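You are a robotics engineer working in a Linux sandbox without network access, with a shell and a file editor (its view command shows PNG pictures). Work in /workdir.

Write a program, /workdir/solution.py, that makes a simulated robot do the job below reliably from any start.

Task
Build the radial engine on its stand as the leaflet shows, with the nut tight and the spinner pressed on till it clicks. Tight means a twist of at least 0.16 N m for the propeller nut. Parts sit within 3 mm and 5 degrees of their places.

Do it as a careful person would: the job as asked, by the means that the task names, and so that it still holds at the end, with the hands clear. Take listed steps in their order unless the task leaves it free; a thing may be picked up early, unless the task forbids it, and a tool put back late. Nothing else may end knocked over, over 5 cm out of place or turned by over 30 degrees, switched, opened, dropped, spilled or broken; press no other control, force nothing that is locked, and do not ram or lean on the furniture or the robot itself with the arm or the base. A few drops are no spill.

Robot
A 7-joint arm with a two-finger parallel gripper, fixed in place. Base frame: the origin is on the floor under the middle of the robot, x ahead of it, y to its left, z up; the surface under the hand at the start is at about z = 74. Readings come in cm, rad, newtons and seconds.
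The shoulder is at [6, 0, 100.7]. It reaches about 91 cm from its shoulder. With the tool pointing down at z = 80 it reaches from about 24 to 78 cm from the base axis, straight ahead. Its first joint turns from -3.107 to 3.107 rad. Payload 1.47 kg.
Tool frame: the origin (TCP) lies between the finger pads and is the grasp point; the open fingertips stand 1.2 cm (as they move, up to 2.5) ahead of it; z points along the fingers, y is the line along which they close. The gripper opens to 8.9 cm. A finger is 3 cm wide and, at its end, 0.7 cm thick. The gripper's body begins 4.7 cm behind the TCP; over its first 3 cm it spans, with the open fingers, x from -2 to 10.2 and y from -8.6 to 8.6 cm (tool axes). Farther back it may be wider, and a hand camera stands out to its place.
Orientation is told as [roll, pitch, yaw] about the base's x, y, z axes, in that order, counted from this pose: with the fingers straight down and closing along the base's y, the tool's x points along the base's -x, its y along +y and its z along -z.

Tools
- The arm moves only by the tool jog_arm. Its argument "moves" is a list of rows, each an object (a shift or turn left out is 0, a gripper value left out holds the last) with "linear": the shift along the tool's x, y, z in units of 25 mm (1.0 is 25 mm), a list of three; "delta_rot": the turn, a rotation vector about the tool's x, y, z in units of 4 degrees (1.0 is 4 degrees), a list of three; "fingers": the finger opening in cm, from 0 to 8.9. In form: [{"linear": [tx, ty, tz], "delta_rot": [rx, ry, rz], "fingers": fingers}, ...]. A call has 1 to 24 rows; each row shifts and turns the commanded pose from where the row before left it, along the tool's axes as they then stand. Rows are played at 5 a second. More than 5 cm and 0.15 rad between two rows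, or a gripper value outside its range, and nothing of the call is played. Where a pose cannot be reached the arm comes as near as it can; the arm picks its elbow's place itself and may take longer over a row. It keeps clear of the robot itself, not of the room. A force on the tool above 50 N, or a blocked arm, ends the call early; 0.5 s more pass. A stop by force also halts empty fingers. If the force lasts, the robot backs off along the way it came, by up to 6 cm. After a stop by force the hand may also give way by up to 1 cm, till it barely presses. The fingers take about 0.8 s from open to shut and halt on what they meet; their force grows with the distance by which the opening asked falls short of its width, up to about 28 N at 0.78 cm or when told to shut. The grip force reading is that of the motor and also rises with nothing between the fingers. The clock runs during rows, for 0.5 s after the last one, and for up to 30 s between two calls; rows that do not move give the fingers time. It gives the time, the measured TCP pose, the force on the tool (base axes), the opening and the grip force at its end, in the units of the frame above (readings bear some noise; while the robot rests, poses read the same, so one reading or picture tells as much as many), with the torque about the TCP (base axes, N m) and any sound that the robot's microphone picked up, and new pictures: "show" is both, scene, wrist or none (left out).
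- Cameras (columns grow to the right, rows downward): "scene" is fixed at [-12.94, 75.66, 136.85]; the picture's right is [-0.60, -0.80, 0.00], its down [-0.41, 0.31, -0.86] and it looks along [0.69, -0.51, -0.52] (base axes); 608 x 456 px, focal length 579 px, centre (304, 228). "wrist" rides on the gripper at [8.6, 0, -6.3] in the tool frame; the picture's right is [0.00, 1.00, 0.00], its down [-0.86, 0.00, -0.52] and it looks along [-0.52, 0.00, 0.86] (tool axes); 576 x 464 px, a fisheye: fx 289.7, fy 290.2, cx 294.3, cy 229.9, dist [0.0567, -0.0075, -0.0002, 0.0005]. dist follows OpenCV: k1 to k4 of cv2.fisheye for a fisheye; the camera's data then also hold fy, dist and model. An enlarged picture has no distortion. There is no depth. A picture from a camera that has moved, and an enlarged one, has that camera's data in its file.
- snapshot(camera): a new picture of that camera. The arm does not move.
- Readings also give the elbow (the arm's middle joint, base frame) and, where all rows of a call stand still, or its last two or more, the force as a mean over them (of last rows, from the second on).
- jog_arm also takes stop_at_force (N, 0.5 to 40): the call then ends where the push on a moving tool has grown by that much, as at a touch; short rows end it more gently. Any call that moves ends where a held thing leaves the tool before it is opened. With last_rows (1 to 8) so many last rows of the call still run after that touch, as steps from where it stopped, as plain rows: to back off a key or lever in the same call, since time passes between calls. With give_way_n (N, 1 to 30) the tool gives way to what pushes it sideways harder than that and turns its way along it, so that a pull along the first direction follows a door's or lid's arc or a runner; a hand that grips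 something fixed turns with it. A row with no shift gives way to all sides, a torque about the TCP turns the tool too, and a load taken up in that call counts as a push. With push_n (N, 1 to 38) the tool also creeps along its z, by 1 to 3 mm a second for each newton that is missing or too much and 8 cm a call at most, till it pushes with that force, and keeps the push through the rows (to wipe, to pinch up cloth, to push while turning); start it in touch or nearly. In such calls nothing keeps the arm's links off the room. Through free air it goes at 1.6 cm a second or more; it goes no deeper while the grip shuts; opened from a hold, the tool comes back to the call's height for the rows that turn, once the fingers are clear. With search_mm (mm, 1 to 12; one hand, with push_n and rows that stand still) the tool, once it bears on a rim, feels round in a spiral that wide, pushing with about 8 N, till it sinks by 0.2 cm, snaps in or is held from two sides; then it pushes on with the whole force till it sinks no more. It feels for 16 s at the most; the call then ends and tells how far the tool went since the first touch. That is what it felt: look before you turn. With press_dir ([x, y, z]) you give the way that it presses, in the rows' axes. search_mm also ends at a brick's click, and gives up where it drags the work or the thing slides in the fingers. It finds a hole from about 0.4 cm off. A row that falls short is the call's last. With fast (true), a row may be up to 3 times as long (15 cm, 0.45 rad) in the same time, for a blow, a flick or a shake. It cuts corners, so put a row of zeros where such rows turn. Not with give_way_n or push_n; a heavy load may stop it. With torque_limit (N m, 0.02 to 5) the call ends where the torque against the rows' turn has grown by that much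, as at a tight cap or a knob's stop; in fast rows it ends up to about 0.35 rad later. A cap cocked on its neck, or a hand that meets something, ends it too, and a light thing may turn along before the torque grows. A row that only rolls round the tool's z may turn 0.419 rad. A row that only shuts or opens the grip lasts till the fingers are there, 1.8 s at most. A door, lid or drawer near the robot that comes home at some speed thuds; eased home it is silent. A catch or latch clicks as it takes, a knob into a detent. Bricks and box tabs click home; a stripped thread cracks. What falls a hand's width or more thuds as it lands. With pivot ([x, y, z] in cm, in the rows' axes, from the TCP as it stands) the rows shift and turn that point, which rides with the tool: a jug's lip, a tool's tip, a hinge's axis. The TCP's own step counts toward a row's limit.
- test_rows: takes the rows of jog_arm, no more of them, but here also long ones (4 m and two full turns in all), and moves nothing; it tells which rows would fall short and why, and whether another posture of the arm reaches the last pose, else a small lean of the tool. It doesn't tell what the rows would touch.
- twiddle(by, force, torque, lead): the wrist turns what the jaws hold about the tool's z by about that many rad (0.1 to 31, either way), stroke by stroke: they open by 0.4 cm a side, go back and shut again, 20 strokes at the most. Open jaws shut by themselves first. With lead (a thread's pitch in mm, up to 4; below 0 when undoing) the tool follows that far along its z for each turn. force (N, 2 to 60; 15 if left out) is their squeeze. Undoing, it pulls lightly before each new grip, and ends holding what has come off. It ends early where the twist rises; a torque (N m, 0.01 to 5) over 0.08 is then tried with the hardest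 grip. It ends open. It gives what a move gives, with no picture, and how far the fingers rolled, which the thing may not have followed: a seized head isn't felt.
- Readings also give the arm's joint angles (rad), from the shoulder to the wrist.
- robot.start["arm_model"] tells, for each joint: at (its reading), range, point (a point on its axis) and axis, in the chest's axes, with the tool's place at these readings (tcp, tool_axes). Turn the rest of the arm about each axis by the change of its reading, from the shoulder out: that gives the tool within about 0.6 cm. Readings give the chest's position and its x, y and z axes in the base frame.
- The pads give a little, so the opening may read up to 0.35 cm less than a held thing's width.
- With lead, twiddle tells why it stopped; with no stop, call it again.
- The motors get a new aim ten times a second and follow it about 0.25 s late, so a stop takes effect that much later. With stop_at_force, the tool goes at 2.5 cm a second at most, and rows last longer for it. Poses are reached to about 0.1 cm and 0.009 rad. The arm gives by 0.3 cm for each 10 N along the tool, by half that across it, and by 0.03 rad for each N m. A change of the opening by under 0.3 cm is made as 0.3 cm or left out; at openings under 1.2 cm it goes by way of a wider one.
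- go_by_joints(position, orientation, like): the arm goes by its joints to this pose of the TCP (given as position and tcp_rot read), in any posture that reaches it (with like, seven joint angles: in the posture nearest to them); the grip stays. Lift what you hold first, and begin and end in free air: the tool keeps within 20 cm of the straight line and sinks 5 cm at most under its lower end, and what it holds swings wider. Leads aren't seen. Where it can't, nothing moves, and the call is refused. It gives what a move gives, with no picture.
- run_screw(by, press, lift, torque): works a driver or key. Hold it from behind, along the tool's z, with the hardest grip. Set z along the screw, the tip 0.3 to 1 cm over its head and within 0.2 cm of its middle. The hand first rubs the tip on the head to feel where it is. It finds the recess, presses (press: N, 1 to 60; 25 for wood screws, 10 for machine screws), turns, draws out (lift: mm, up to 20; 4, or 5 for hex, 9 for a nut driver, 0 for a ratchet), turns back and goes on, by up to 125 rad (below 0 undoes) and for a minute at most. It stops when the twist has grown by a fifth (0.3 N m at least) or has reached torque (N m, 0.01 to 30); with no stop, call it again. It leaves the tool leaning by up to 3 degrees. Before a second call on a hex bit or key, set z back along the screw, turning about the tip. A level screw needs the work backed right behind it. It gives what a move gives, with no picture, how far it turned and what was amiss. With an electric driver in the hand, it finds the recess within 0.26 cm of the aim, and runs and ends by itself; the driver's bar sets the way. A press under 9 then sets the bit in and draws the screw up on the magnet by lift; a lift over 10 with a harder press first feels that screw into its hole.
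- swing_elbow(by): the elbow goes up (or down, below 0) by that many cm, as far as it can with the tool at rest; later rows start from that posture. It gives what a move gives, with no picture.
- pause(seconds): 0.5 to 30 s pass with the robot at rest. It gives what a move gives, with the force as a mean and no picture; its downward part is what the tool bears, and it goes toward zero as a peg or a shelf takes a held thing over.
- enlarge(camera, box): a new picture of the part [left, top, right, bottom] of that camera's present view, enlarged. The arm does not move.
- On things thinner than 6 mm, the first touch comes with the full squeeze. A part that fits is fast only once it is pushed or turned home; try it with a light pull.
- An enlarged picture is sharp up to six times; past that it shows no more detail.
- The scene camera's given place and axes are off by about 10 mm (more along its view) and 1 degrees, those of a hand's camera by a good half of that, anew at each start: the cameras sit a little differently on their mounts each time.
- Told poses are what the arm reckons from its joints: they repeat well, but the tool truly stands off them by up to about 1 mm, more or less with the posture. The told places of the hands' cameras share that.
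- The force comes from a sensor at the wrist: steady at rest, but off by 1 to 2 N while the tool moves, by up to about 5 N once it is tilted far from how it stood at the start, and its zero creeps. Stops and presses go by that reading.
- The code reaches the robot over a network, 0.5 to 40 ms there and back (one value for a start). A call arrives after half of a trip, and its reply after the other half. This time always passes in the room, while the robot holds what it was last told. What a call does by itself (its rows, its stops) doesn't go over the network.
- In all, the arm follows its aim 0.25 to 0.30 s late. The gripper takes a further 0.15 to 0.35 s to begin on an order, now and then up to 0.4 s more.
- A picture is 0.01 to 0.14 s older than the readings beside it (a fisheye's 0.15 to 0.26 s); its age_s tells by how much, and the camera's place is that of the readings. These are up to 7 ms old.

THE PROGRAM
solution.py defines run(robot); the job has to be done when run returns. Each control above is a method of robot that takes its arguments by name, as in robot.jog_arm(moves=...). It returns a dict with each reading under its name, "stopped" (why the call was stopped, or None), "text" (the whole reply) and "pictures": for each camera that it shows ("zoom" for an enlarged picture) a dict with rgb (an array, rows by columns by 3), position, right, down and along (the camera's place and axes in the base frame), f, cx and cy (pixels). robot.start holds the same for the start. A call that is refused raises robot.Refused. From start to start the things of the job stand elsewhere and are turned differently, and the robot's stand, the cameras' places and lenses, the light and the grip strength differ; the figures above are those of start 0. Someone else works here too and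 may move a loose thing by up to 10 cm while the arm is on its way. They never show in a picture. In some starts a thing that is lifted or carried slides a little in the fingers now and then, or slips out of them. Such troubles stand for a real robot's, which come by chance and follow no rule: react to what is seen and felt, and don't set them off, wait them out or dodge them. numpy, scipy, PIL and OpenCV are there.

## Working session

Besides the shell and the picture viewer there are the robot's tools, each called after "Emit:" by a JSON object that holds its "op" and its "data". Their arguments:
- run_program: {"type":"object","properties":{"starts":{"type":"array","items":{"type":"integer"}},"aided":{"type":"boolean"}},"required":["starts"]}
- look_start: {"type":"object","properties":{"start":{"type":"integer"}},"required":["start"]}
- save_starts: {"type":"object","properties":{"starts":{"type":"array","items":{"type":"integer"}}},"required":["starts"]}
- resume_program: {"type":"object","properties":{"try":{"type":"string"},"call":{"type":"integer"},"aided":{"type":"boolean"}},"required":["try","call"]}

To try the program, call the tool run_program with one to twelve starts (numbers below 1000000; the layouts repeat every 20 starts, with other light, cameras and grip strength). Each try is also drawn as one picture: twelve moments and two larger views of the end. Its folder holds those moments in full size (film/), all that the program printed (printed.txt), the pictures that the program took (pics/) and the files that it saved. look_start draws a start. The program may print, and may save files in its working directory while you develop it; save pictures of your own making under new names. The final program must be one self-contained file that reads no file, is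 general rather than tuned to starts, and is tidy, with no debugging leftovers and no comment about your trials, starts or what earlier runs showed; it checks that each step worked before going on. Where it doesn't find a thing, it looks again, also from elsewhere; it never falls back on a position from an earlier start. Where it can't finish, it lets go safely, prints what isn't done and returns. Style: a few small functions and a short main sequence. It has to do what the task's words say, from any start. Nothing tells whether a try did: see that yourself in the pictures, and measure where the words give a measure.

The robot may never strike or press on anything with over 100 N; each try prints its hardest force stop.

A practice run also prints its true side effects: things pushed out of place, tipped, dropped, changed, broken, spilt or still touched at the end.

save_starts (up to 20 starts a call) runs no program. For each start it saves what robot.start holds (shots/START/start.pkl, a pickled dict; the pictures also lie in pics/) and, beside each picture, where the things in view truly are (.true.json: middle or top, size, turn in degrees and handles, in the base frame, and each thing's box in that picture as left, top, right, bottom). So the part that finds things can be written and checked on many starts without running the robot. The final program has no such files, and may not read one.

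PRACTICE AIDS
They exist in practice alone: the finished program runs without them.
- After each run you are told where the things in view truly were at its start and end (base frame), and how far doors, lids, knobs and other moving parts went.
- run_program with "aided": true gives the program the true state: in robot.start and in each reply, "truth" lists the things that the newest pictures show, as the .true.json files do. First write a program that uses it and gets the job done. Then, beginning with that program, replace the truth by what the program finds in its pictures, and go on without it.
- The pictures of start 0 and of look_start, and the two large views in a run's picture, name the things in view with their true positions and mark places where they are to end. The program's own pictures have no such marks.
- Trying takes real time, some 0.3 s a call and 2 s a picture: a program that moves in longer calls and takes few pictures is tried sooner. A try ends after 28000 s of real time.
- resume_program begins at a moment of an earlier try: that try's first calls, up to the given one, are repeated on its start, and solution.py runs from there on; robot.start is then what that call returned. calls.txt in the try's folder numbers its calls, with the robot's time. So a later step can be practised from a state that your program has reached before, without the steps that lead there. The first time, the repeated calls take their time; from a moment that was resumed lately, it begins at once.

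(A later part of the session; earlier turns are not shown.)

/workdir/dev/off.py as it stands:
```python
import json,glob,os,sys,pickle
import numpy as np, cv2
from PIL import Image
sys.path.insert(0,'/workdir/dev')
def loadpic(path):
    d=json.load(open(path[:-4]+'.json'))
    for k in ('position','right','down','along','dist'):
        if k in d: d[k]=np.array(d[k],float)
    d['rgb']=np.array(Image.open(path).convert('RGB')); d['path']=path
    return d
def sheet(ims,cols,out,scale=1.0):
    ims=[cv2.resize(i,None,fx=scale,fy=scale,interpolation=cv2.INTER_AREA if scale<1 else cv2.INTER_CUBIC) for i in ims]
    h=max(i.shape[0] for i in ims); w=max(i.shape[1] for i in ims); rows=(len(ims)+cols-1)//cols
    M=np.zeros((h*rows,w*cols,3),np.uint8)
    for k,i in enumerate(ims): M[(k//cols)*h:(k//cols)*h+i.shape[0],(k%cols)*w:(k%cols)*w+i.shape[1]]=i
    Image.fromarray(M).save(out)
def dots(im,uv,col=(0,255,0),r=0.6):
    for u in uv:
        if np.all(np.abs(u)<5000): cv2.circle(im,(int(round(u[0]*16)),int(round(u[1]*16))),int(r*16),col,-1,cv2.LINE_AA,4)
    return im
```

```bash
cd /workdir && grep -n "CHECKPOINT" runs/051_start83/log.txt | cut -c1-120 | tail -12; grep -n "" runs/051_start83/log.txt | cut -c1-220 | tail -75
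```

```text
199:[365 t667] CHECKPOINT ignition ring
212:[392 t714] CHECKPOINT drive washer
227:[419 t758] CHECKPOINT propeller
246:[462 t830] CHECKPOINT pressure washer
260:[490 t875] CHECKPOINT propeller nut
289:[539 t958] CHECKPOINT propeller nut
315:[583 t1065] CHECKPOINT propeller nut
341:[626 t1168] CHECKPOINT propeller nut
367:[670 t1275] CHECKPOINT propeller nut
393:[713 t1379] CHECKPOINT propeller nut
419:[757 t1486] CHECKPOINT propeller nut
446:[802 t1594] CHECKPOINT propeller nut
377:[713 t1379]   fit stand q=0.68 d=[ 0.01  0.01 -0.01] r(deg)=[-0.24  0.23  0.08] 
378:[713 t1379]   fit stand q=0.59 d=[-0.1  -0.02  0.05] r(deg)=[-0.21  0.06  0.17] 
379:[713 t1379]   fit stand q=0.69 d=[ 0. -0. -0.] r(deg)=[-0.  0. -0.] 
380:[713 t1379]   fit stand q=0.65 d=[-0.03  0.03 -0.02] r(deg)=[ 0.01 -0.27  0.09] 
381:[713 t1379]   fit stand q=0.67 d=[-0. -0.  0.] r(deg)=[-0.23 -0.49  0.1 ] 
382:[713 t1379]   fit stand q=0.67 d=[-0.02  0.03 -0.02] r(deg)=[-0.26 -0.04  0.1 ] 
383:[713 t1379] calibrate (0.0s) mount [ 0. -0.  0.] [-0.  0. -0.] stand [26.14 47.32 73.99] 45.10 err 0.85
384:[713 t1379]   fit stand q=0.60 d=[-0.08 -0.03  0.06] r(deg)=[-0.09  0.11  0.04] 
385:[713 t1379]   fit stand q=0.69 d=[ 0.02 -0.01  0.  ] r(deg)=[ 0.02  0.28 -0.08] 
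386:[713 t1379]   fit stand q=0.65 d=[-0.01  0.01 -0.01] r(deg)=[0.03 0.01 0.01] 
387:[713 t1379]   fit stand q=0.67 d=[ 0.01 -0.02  0.01] r(deg)=[-0.2  -0.22  0.02] 
388:[713 t1379]   fit stand q=0.67 d=[-0.01  0.01 -0.02] r(deg)=[-0.24  0.23  0.02] 
389:[713 t1379] calibrate (0.0s) mount [ 0. -0.  0.] [-0.  0. -0.] stand [26.14 47.32 73.99] 45.09 err 0.78
390:[713 t1379]   TRUTH aust ring[26.2, 47.4, 76.3]/0 cam gear[26.2, 47.4, 79.3]/0 nose case[26.2, 47.4, 81.5]/0 tion ring[26.2, 47.4, 81.3]/0 ve washer[26.2, 47.4, 83.5]/0 propeller[26.2, 47.4, 84.6]/0 re washer[26.2, 4
391:[713 t1379] find_parts (1.0s) spinner[48.9 45.6] propeller n[41.  14.3]
392:[713 t1379] take_stock (73.1s) 
393:[713 t1379] CHECKPOINT propeller nut
394:[718 t1418]   fit propeller nut q=0.31 d=[-0.41  0.5   0.  ] r(deg)=[ 0. -0. -0.] err [-0.65  0.33 -0.85] yaw 0.0 truetilt 90
395:[718 t1418] install TROUBLE no propeller nut where it was expected post [ 0.39 37.76 84.87  1.43  0.    0.01] w 4.28 q [ 0.67 -0.12 -0.28  2.54 -0.06  0.71  1.48] F [0.2, -0.8, 0.5]
396:[719 t1418]   TEXT swing_elbow out of reach, approached as far as the arm can: row 1
397:[722 t1424] clear_hand (0.0s) post [ 0.39 37.73 92.88  1.43  0.    0.01] w 5.08 q [ 0.7  -0.28 -0.29  2.43 -0.1   0.98  1.51] F [0.1, -0.7, 0.2]
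398:[723 t1427] withdraw (0.0s) post [  0.39  54.05 107.98   1.57  -0.    -0.  ] w 5.08 q [ 0.64  0.24 -0.3   1.44  0.07  1.48  1.52] F [0.1, -0.7, 0.5]
399:[757 t1486]   fit stand q=0.59 d=[-0.03  0.02 -0.05] r(deg)=[-0.85 -0.09 -0.17] 
400:[757 t1486]   fit stand q=0.69 d=[-0.02  0.    0.02] r(deg)=[-0.13  0.17  0.06] 
401:[757 t1486]   fit stand q=0.65 d=[-0.02  0.01 -0.01] r(deg)=[0.04 0.02 0.02] 
402:[757 t1486]   fit stand q=0.62 d=[-0.05  0.02  0.01] r(deg)=[ 0.11  0.72 -0.06] 
403:[757 t1486]   fit stand q=0.68 d=[-0.01 -0.01 -0.04] r(deg)=[-0.14  0.45 -0.04] 
404:[757 t1486]   fit stand q=0.59 d=[-0.01  0.01 -0.06] r(deg)=[-0.72 -0.27 -0.23] 
405:[757 t1486]   fit stand q=0.68 d=[-0.   -0.   -0.01] r(deg)=[-0.02  0.    0.  ] 
406:[757 t1486]   fit stand q=0.65 d=[ 0.01  0.01 -0.03] r(deg)=[ 0.17 -0.16 -0.04] 
407:[757 t1486]   fit stand q=0.62 d=[-0.03  0.02 -0.01] r(deg)=[ 0.23  0.54 -0.12] 
408:[757 t1486]   fit stand q=0.68 d=[ 0.02 -0.01 -0.06] r(deg)=[-0.01  0.28 -0.1 ] 
409:[757 t1486] calibrate (0.0s) mount [0. 0. 0.] [-0.  0. -0.] stand [26.12 47.32 73.97] 45.05 err 1.04
410:[757 t1486]   fit stand q=0.59 d=[-0.01  0.01 -0.03] r(deg)=[-0.85 -0.09 -0.13] 
411:[757 t1486]   fit stand q=0.69 d=[-0.   -0.    0.04] r(deg)=[-0.13  0.17  0.1 ] 
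412:[757 t1486]   fit stand q=0.65 d=[0.   0.01 0.01] r(deg)=[0.04 0.02 0.06] 
413:[757 t1486]   fit stand q=0.62 d=[-0.03  0.02  0.02] r(deg)=[ 0.11  0.72 -0.03] 
414:[757 t1486]   fit stand q=0.68 d=[ 0.01 -0.01 -0.03] r(deg)=[-0.14  0.45  0.  ] 
415:[757 t1486] calibrate (0.0s) mount [0. 0. 0.] [-0.  0. -0.] stand [26.12 47.32 73.97] 45.05 err 1.03
416:[757 t1486]   TRUTH aust ring[26.2, 47.4, 76.3]/0 cam gear[26.2, 47.4, 79.3]/0 nose case[26.2, 47.4, 81.5]/0 tion ring[26.2, 47.4, 81.3]/0 ve washer[26.2, 47.4, 83.5]/0 propeller[26.2, 47.4, 84.6]/0 re washer[26.2, 4
417:[757 t1486] find_parts (1.1s) spinner[49.  45.5] propeller n[41.2 14.3]
418:[757 t1486] take_stock (70.7s) 
419:[757 t1486] CHECKPOINT propeller nut
420:[759 t1520] withdraw (0.0s) post [  1.15  54.04 107.99  -1.57   0.     0.  ] w 5.08 q [ 1.11  0.23  0.05  1.44 -0.01  1.48 -1.57] F [0.2, -0.3, 0.4]
421:[764 t1529]   fit propeller nut q=0.28 d=[ 0.64 -0.   -0.  ] r(deg)=[-0. -0.  0.] err [ 0.68 -0.17 -0.85] yaw 0.0 truetilt 90
422:[764 t1529] install TROUBLE no propeller nut where it was expected post [ 0.38 37.98 84.67 -1.45  0.    0.  ] w 4.28 q [ 0.66 -0.1  -0.28  2.54 -0.04  0.71 -1.42] F [0.2, -0.3, 0.2]
423:[765 t1529]   TEXT swing_elbow out of reach, approached as far as the arm can: row 1
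424:[768 t1535] clear_hand (0.0s) post [ 0.38 38.03 92.64 -1.45 -0.    0.  ] w 5.08 q [ 0.7  -0.26 -0.31  2.42 -0.09  0.97 -1.38] F [0.2, -0.5, -0.1]
425:[769 t1538] withdraw (0.0s) post [  0.38  54.02 107.98  -1.57  -0.    -0.  ] w 5.08 q [ 0.66  0.23 -0.33  1.44  0.07  1.48 -1.62] F [0.2, -0.7, 0.2]
426:[802 t1594]   fit stand q=0.59 d=[-0.07 -0.    0.09] r(deg)=[-0.16  0.26  0.16] 
427:[802 t1594]   fit stand q=0.69 d=[ 0.02 -0.   -0.02] r(deg)=[ 0.03  0.26 -0.02] 
428:[802 t1594]   fit stand q=0.65 d=[ 0.    0.   -0.01] r(deg)=[0.02 0.03 0.05] 
429:[802 t1594]   fit stand q=0.67 d=[ 0.03 -0.03  0.  ] r(deg)=[-0.26 -0.21  0.08] 
430:[802 t1594]   fit stand q=0.67 d=[ 0.02 -0.01  0.01] r(deg)=[-0.25  0.19  0.06] 
431:[802 t1594]   fit stand q=0.59 d=[ 0.04  0.04 -0.01] r(deg)=[-0.56  0.51  0.14] 
432:[802 t1594]   fit stand q=0.69 d=[-0.  0.  0.] r(deg)=[-0.  0. -0.] 
433:[802 t1594]   fit stand q=0.65 d=[-0.02  0.01  0.01] r(deg)=[-0.01 -0.23  0.07] 
434:[802 t1594]   fit stand q=0.67 d=[ 0.01 -0.03  0.02] r(deg)=[-0.29 -0.47  0.1 ] 
435:[802 t1594]   fit stand q=0.67 d=[-0.   -0.01  0.03] r(deg)=[-0.28 -0.06  0.08] 
436:[802 t1594] calibrate (0.0s) mount [-0.  0.  0.] [-0. -0.  0.] stand [26.14 47.32 73.98] 45.10 err 0.82
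437:[802 t1594]   fit stand q=0.59 d=[-0.06  0.01  0.07] r(deg)=[-0.17  0.25  0.07] 
438:[802 t1594]   fit stand q=0.69 d=[ 0.   -0.   -0.02] r(deg)=[ 0.03  0.26 -0.07] 
439:[802 t1594]   fit stand q=0.65 d=[-0.01  0.   -0.01] r(deg)=[0.02 0.03 0.  ] 
440:[802 t1594]   fit stand q=0.67 d=[ 0.01 -0.03  0.  ] r(deg)=[-0.26 -0.21  0.03] 
441:[802 t1594]   fit stand q=0.67 d=[ 0.   -0.01  0.01] r(deg)=[-0.25  0.19  0.01] 
442:[802 t1594] calibrate (0.0s) mount [-0.  0.  0.] [-0. -0.  0.] stand [26.14 47.32 73.99] 45.09 err 0.78
443:[802 t1594]   TRUTH aust ring[26.2, 47.4, 76.3]/0 cam gear[26.2, 47.4, 79.3]/0 nose case[26.2, 47.4, 81.5]/0 tion ring[26.2, 47.4, 81.3]/0 ve washer[26.2, 47.4, 83.5]/0 propeller[26.2, 47.4, 84.6]/0 re washer[26.2, 4
444:[802 t1594] find_parts (1.0s) spinner[49.  45.5] propeller n[41.  14.3]
445:[802 t1594] take_stock (76.8s) 
446:[802 t1594] CHECKPOINT propeller nut
447:[807 t1634]   fit propeller nut q=0.31 d=[-0.43  0.49 -0.  ] r(deg)=[-0.  0. -0.] err [-0.67  0.32 -0.85] yaw 0.0 truetilt 90
448:[807 t1634] install TROUBLE no propeller nut where it was expected post [ 0.39 37.72 84.75  1.43 -0.    0.01] w 4.28 q [ 1.06 -0.14 -0.68  2.54 -0.14  0.72  1.54] F [-0.1, -0.6, 0.3]
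449:[808 t1634]   TEXT swing_elbow out of reach, approached as far as the arm can: row 1
450:[811 t1640] clear_hand (0.0s) post [ 0.39 37.76 92.78  1.43  0.   -0.  ] w 5.08 q [ 1.01 -0.32 -0.59  2.43 -0.21  0.99  1.6 ] F [-0.1, -0.4, 0.4]
451:[813 t1644] withdraw (0.0s) post [  0.39  53.97 108.03   1.57  -0.     0.  ] w 5.08 q [ 0.44  0.22 -0.06  1.44  0.01  1.48  1.56] F [0.1, -0.2, 0.4]
```

```bash
cd /workdir && cat dev/show.py; python dev/show.py 051_start83:544,588,764 2>&1 | tail -3; ls runs/051_start83/pics | tail -8
```

```text
from fits import *
ims=[]
for a in sys.argv[1:]:
    run,sel=a.split(':'); R=records(run)
    for s in sel.split(','):
        ims+=[draw(r) for r in R if (str(r['pic'])==s if s.isdigit() else s in r['name'])]
ims=ims[:12]; n=len(ims)
sheet(ims,min(n,3 if n<=6 else 4),'/workdir/v/a.png',0.9 if n<=6 else 0.65)
858_zoom.json
858_zoom.png
861_zoom.json
861_zoom.png
864_zoom.json
864_zoom.png
869_zoom.json
869_zoom.png
```

```bash
cd /workdir/dev && cat fits.py; python show.py 051_start83:544,588,764,718 2>&1 | tail -3
```

```text
from off import *
from sol import *
np.set_printoptions(suppress=True,linewidth=200,precision=2)
SH={k.name:k.shape for k in ORDER}; SH['stand']=STAND
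def records(run):
    d=glob.glob(f'/workdir/runs/{run}*')[0]; out=[]
    with open(d+'/fits.pkl','rb') as f:
        while True:
            try: r=pickle.load(f)
            except EOFError: break
            r['dir']=d; out.append(r)
    pics=sorted(glob.glob(d+'/pics/*zoom.png'),key=lambda p:int(os.path.basename(p).split('_')[0]))
    keys=sorted({r['pic'] for r in out}); pics=pics[-len(keys):] if len(pics)>=len(keys) else pics
    every=sorted(glob.glob(d+'/pics/*.png'),key=lambda p:int(os.path.basename(p).split('_')[0])); every=[p for p in every if not os.path.basename(p).startswith('000_')]
    off=len(every)-max(r.get('npic',0) for r in out) if out and 'npic' in out[0] and 'restore(robot, ' in open(d+'/solution.py').read().split('def run(robot)')[-1] else 0
    for r in out: r['path']=every[r['npic']-1+off] if 'npic' in r else pics[keys.index(r['pic'])]
    return out
def view_of(r): return View(loadpic(r['path']),r['mount'])
def scr(r): return [b.at(r['tool']) for b in fingers(r['width'])]
def draw(r,pose=None,v=None,label=''):
    v=v or view_of(r); pose=r['pose'] if pose is None else pose; sh=SH[r['name']]
    P,_=sh.edges(pose,v.eye,scr(r)); im=dots(v.rgb.copy(),v.project(apply(pose,P)),r=1.0)
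    cv2.putText(im,f"{r['pic']} {r['name']} {r['q']:.2f} {label}",(5,20),0,0.6,(255,0,0),2); return im
if __name__=='__main__':
    R=records(sys.argv[1]); sel=sys.argv[2:]
    if sel and sel[0].isdigit(): R=[r for r in R if str(r['pic']) in sel]
    elif sel: R=[r for r in R if any(s in r['name'] for s in sel)]
    R=R[-12:]; n=len(R)
    sheet([draw(r) for r in R],min(n,3 if n<=6 else 4),'/workdir/v/a.png',0.9 if n<=6 else 0.7)
```

View /workdir/v/a.png

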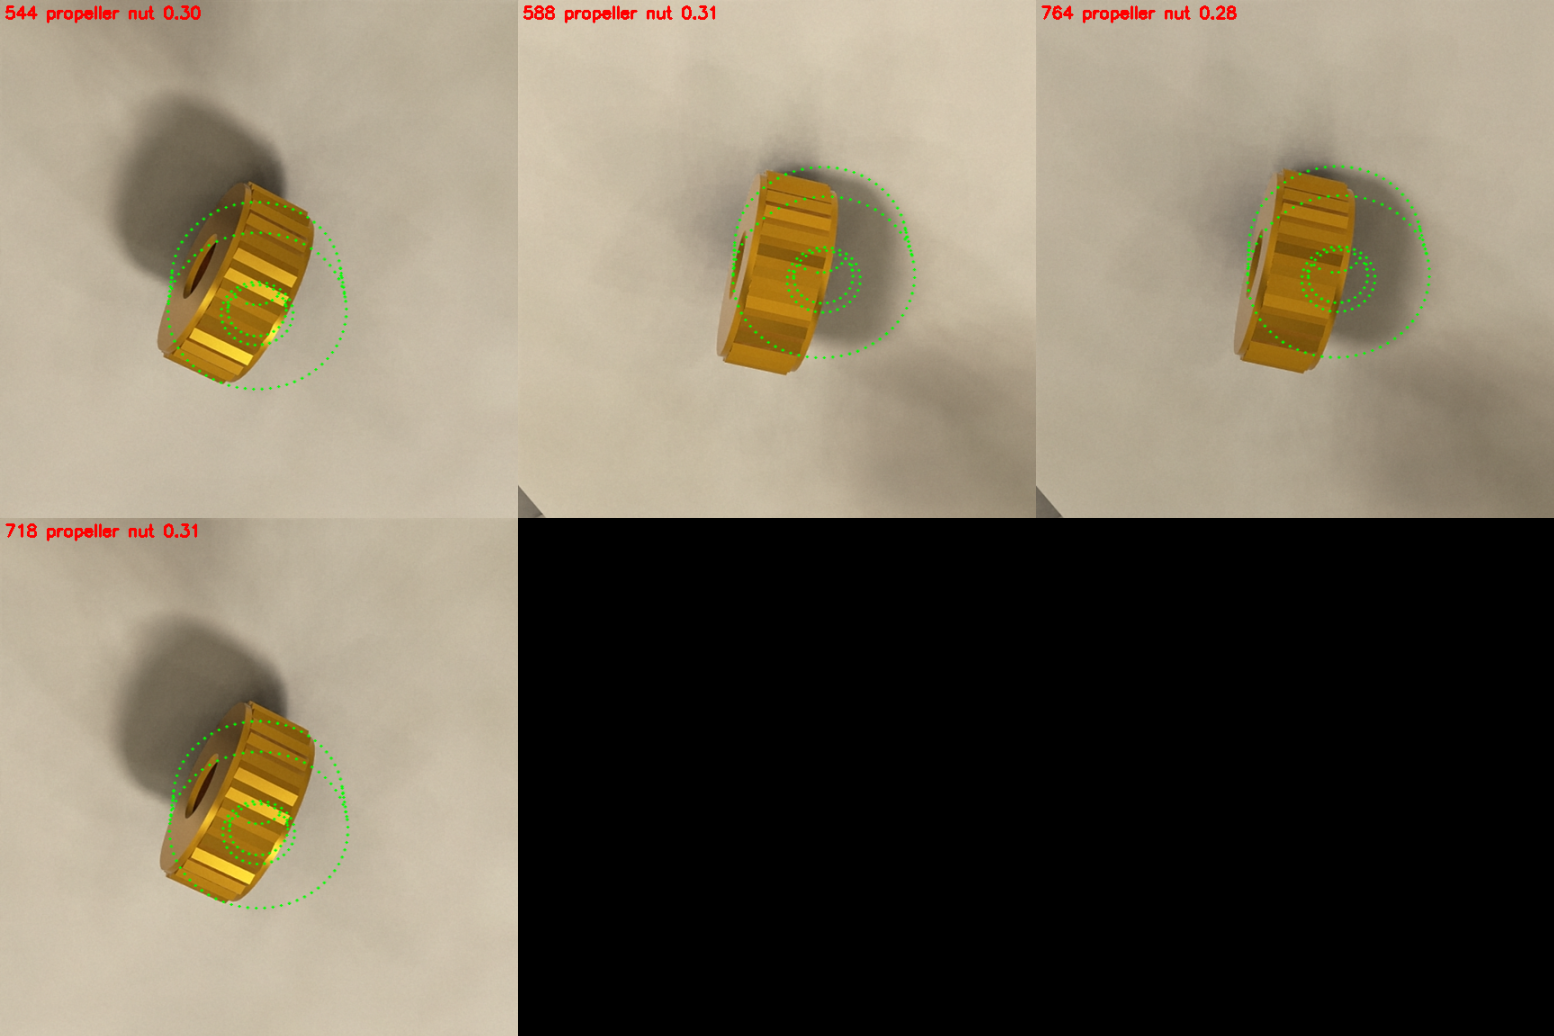

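```bash
cd /workdir && grep -n -B7 -A3 "TROUBLE" runs/051_start85/log.txt | cut -c1-230 | head -50; echo; grep -n -B7 -A3 "cannot get at" runs/051_start86/log.txt | cut -c1-230 | head -30
```

```text
106-[194 t337] install (1.3s) =====cylinder
107-[194 t337] CHECKPOINT cylinder
108-[198 t344]   fit cylinder q=0.73 d=[-0.19 -0.19 -0.  ] r(deg)=[-0.   -0.    7.77] err [ 0.1  -0.09 -0.  ] yaw 0.2 truetilt 0
109-[203 t352] take (0.0s) cylinder post [ 0.53 84.04 76.75  0.21  0.    0.85] w 6.44 q [ 0.58  1.29 -0.14  0.94 -0.62  0.11  0.87] F [0.5, -0.1, 0.9]
110-[203 t352] plan_lift (0.0s) aside 0.0 3
111-[209 t365]   TEXT jog_arm out of reach, approached as far as the arm can: row 2 (row 2: the arm is stretched; short by 1.3 cm and 0.0 rad)
112-[210 t366]   TEXT jog_arm out of reach, approached as far as the arm can: row 1 (row 1: the arm is stretched; short by 1.0 cm and 0.0 rad)
113:[210 t366] set_down TROUBLE the arm fell short post [ 0.68 63.52 81.32  1.9  -0.    0.85] w 8.03 q [ 1.06  1.42 -0.6   0.42 -0.15  1.78  2.04] F [0.3, -0.5, 0.6]
114-[211 t366]   TEXT swing_elbow out of reach, approached as far as the arm can: row 1
115-[213 t368]   TEXT jog_arm out of reach, approached as far as the arm can: row 1 (row 1: the arm is stretched; short by 0.5 cm and 0.0 rad)
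116-[214 t369]   TEXT jog_arm out of reach, approached as far as the arm can: row 1 (row 1: the arm is stretched; short by 0.7 cm and 0.0 rad)

260-[492 t887]   fit pressure washer q=0.79 d=[ 0.02 -0.05  0.02] r(deg)=[ 0.21 -0.02 -0.  ] err [-0.    0.05 -0.03] yaw 0.0 truetilt 0
261-[492 t887] install (1.3s) =====pressure washer
262-[492 t887] CHECKPOINT propeller nut
263-[497 t898]   fit propeller nut q=0.79 d=[ 0.08  0.06 -0.  ] r(deg)=[-0. -0.  0.] err [-0.12  0.03  0.05] yaw 0.0 truetilt 0
264-[501 t904]   fit propeller nut q=0.81 d=[ 0.02 -0.03 -0.  ] r(deg)=[-0.  0.  0.] err [-0.11  0.    0.05] yaw 0.0 truetilt 0
265-[505 t910]   fit propeller nut q=0.80 d=[-0.03  0.03 -0.  ] r(deg)=[ 0. -0.  0.] err [-0.13  0.03  0.05] yaw 0.0 truetilt 0
266-[509 t915]   fit propeller nut q=0.81 d=[ 0.02 -0.02 -0.  ] r(deg)=[-0.  0.  0.] err [-0.11  0.01  0.05] yaw 0.0 truetilt 0
267:[509 t915] install TROUBLE the hand cannot get at the propeller nut post [-0.02 67.1  84.75  1.55 -0.   -0.01] w 4.33 q [ 0.07  0.83 -0.16  1.17  0.13  1.15  1.49] F [0.6, -0.2, -0.7]
268-[510 t915]   TEXT swing_elbow out of reach, approached as far as the arm can: row 1
269-[513 t922] clear_hand (0.0s) post [-0.02 67.1  92.7   1.55  0.   -0.01] w 5.11 q [ 0.07  0.79 -0.17  1.02  0.13  1.34  1.5 ] F [0.8, -0.1, -0.8]
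270-[514 t924] withdraw (0.0s) post [ -0.02  54.01 108.03   1.57  -0.     0.  ] w 5.11 q [ 0.15  0.23 -0.2   1.43  0.04  1.49  1.54] F [0.8, 0.0, -1.0]
```

```bash
cd /workdir && grep -n -E "TROUBLE|withdraw|clear_hand|find_parts|STOP" runs/051_start88/log.txt | cut -c1-250 | tail -40
```

```text
1:[2 t7] withdraw (0.0s) post [ -0.28  54.01 107.98   1.57   0.     0.  ] w 8.89 q [-0.26  0.22 -0.02  1.45  0.    1.48  1.57] F [0.0, -0.1, 0.1]
20:[37 t72] find_parts (5.7s) exhaust rin[ 44.  -30.9] propeller[83.1 -5.4] nose case[ 37.  -49.6] ignition ri[ 24.7 -29.1] cylinder[60.6  7.4] cylinder[72.7 13.1] cylinder[64.7 -1.8] cylinder[44.8 -8.2] cylinder[57.1 -6.4] cylinder[ 77.1 -18. ] cyli
142:[273 t470] withdraw (0.0s) post [ -0.38  53.98 107.99   1.57   0.     0.  ] w 8.84 q [-0.36  0.22 -0.02  1.44  0.01  1.48  1.57] F [-0.1, -0.7, -0.1]
161:[317 t547] withdraw (0.0s) post [ -0.26  53.98 108.01  -1.57  -0.    -0.  ] w 8.89 q [-0.29  0.22  0.04  1.45 -0.01  1.48 -1.57] F [-0.2, -0.2, -0.1]
179:[356 t615] enter TROUBLE the ignition ring has slid in the fingers post [-0.38 52.07 93.79 -1.16  0.   -0.  ] w 5.43 q [-0.31  0.2  -0.07  1.88  0.01  1.06 -1.16] F [-0.4, 0.1, -0.3]
182:[363 t628] clear_hand (0.4s) post [-0.11 52.16 84.42 -1.16  0.    0.  ] w 7.08 q [-0.17  0.32  0.06  2.   -0.02  0.82 -1.14] F [-0.2, -0.4, -0.5]
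183:[364 t630] withdraw (0.0s) post [ -0.11  54.04 108.06  -1.57   0.    -0.01] w 7.08 q [-0.19  0.23  0.1   1.44 -0.03  1.48 -1.55] F [-0.5, -0.6, 0.0]
202:[398 t690] find_parts (3.9s) propeller[83.1 -5.4] ignition ri[57.8 -5.9] spinner[ 24.9 -47.9] pressure wa[ 14.4 -40.6] propeller n[ 27.9 -37.7] drive washe[ 42.6 -16.5]
253:[502 t885]   STOP jog_arm stopped in row 24: the held thing left the tool; the commanded pose is now the measured one [47.7, -27.32, 92.8] F [-0.3, -0.1, 0.0]
254:[502 t891] enter TROUBLE stopped in row 24: the held thing left the tool; the commanded pose is now the measured one post [-0.58 49.85 92.8  -1.15 -0.   -0.  ] w 0.0 q [-0.71  0.13  0.14  2.   -0.02  1.01 -1.13] F [-0.3, -0.1, 0.0]
257:[506 t897] clear_hand (0.0s) post [ -0.58  49.81 100.73  -1.15  -0.    -0.  ] w 0.79 q [-0.71  0.07  0.13  1.84 -0.01  1.23 -1.14] F [-0.3, -0.5, -0.3]
258:[507 t899] withdraw (0.0s) post [ -0.58  54.04 108.    -1.57  -0.    -0.  ] w 0.79 q [-0.71  0.22  0.15  1.44 -0.04  1.48 -1.55] F [-0.1, -0.3, -0.2]
277:[541 t958] find_parts (1.0s) spinner[ 25.  -48.1] pressure wa[ 11.4 -56.9] propeller n[ 28.1 -37.9]
281:[546 t999] install TROUBLE no pressure washer where it was expected post [-1.48 57.09 84.81  1.4  -0.    0.  ] w 3.81 q [-1.18  0.49 -0.34  1.77  0.2   0.92  1.27] F [-0.1, 0.2, -0.1]
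283:[550 t1006] clear_hand (0.0s) post [-1.48 57.1  92.81  1.4   0.    0.01] w 4.6 q [-1.15  0.39 -0.38  1.67  0.15  1.11  1.3 ] F [0.1, -0.2, 0.0]
284:[552 t1009] withdraw (0.0s) post [ -1.48  54.05 107.98   1.57   0.    -0.  ] w 4.6 q [-1.42  0.22 -0.06  1.45  0.01  1.47  1.56] F [0.3, 0.0, 0.0]
303:[586 t1069] find_parts (1.0s) spinner[ 25.  -48.1] pressure wa[ 53.2 -29. ] propeller n[ 28.1 -37.9]
307:[591 t1108] install TROUBLE no pressure washer where it was expected post [-0.57 56.77 84.77  0.73 -0.   -0.2 ] w 4.99 q [-0.77  0.57  0.19  1.59  0.03  1.14  0.69] F [0.0, 0.4, 0.0]
309:[595 t1115] clear_hand (0.0s) post [-0.59 57.97 92.59  0.71 -0.   -0.2 ] w 5.81 q [-0.77  0.55  0.18  1.4   0.04  1.36  0.69] F [-0.2, 0.4, -0.4]
310:[596 t1118] withdraw (0.0s) post [ -0.59  54.03 107.98   1.57  -0.    -0.  ] w 5.81 q [-0.64  0.23  0.05  1.44 -0.01  1.48  1.58] F [0.1, 0.5, -0.2]
329:[630 t1178] find_parts (0.9s) spinner[ 25.  -48.1] pressure wa[ 58.8 -54.9] propeller n[ 28.1 -37.9]
333:[634 t1215] install TROUBLE no pressure washer where it was expected post [-0.89 73.05 82.29 -1.15 -0.    0.85] w 8.21 q [-1.23  1.02  0.24  1.13  0.78  0.98 -1.83] F [0.7, 0.6, 0.1]
335:[638 t1221] clear_hand (0.0s) post [-0.97 70.76 87.61 -1.23 -0.    0.85] w 8.89 q [-1.33  0.89  0.22  1.19  0.77  1.1  -1.84] F [0.9, 0.6, 0.0]
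336:[639 t1224] withdraw (0.0s) post [ -0.97  53.98 108.01  -1.57  -0.     0.  ] w 8.89 q [-1.    0.22  0.04  1.45 -0.01  1.47 -1.57] F [1.0, 0.3, -0.4]
355:[673 t1281] find_parts (0.9s) spinner[ 25.  -48.1] pressure wa[ 48.8 -26.1] propeller n[ 27.9 -37.7]
360:[677 t1322] install TROUBLE the arm fell short post [-0.68 53.09 82.34 -1.61  0.    0.94] w 3.85 q [-1.13  1.48  0.59  0.48 -2.86 -1.56  1.2 ] F [0.4, 0.6, -0.1]
365:[682 t1328] clear_hand (0.0s) post [-0.74 52.9  84.9  -1.65 -0.02  0.93] w 4.6 q [-1.16  1.42  0.41  0.47 -2.69 -1.62  1.15] F [0.4, 1.0, -0.2]
369:[685 t1335] withdraw TROUBLE the arm fell short post [ -0.74  53.37 100.82   0.58  -0.     0.29] w 4.64 q [-0.06  1.21 -1.85  1.25 -1.82 -1.65  3.06] F [0.8, 1.1, -0.3]
374:[690 t1340] clear_hand (0.0s) post [ -0.74  52.08 104.19   0.58   0.     0.3 ] w 5.43 q [-0.04  1.12 -1.84  1.23 -1.91 -1.66  3.06] F [0.7, 1.2, -0.5]
377:[692 t1342] withdraw TROUBLE the arm fell short post [ -0.74  51.94 104.17   0.58   0.01   0.3 ] w 5.43 q [-0.03  1.12 -1.84  1.24 -1.91 -1.65  3.06] F [0.8, 0.7, -0.3]
382:[697 t1347] clear_hand (0.0s) post [ -0.73  50.85 106.79   0.58   0.02   0.3 ] w 6.2 q [-0.01  1.05 -1.84  1.23 -1.96 -1.67  3.07] F [0.9, 1.1, -0.4]
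385:[699 t1348] withdraw TROUBLE the arm fell short post [ -0.73  50.66 106.7    0.59   0.02   0.31] w 6.2 q [ 0.    1.05 -1.85  1.26 -1.96 -1.65  3.06] F [0.7, 0.4, -0.5]
390:[704 t1354] clear_hand (0.0s) post [ -0.73  49.71 108.73   0.58   0.02   0.32] w 7.04 q [ 0.03  1.   -1.85  1.25 -2.01 -1.66  3.06] F [0.8, 0.7, -0.2]
393:[706 t1355] withdraw TROUBLE the arm fell short post [ -0.73  49.66 108.56   0.59   0.03   0.32] w 7.04 q [ 0.04  1.   -1.85  1.26 -2.01 -1.65  3.06] F [0.6, 1.0, -0.4]
```

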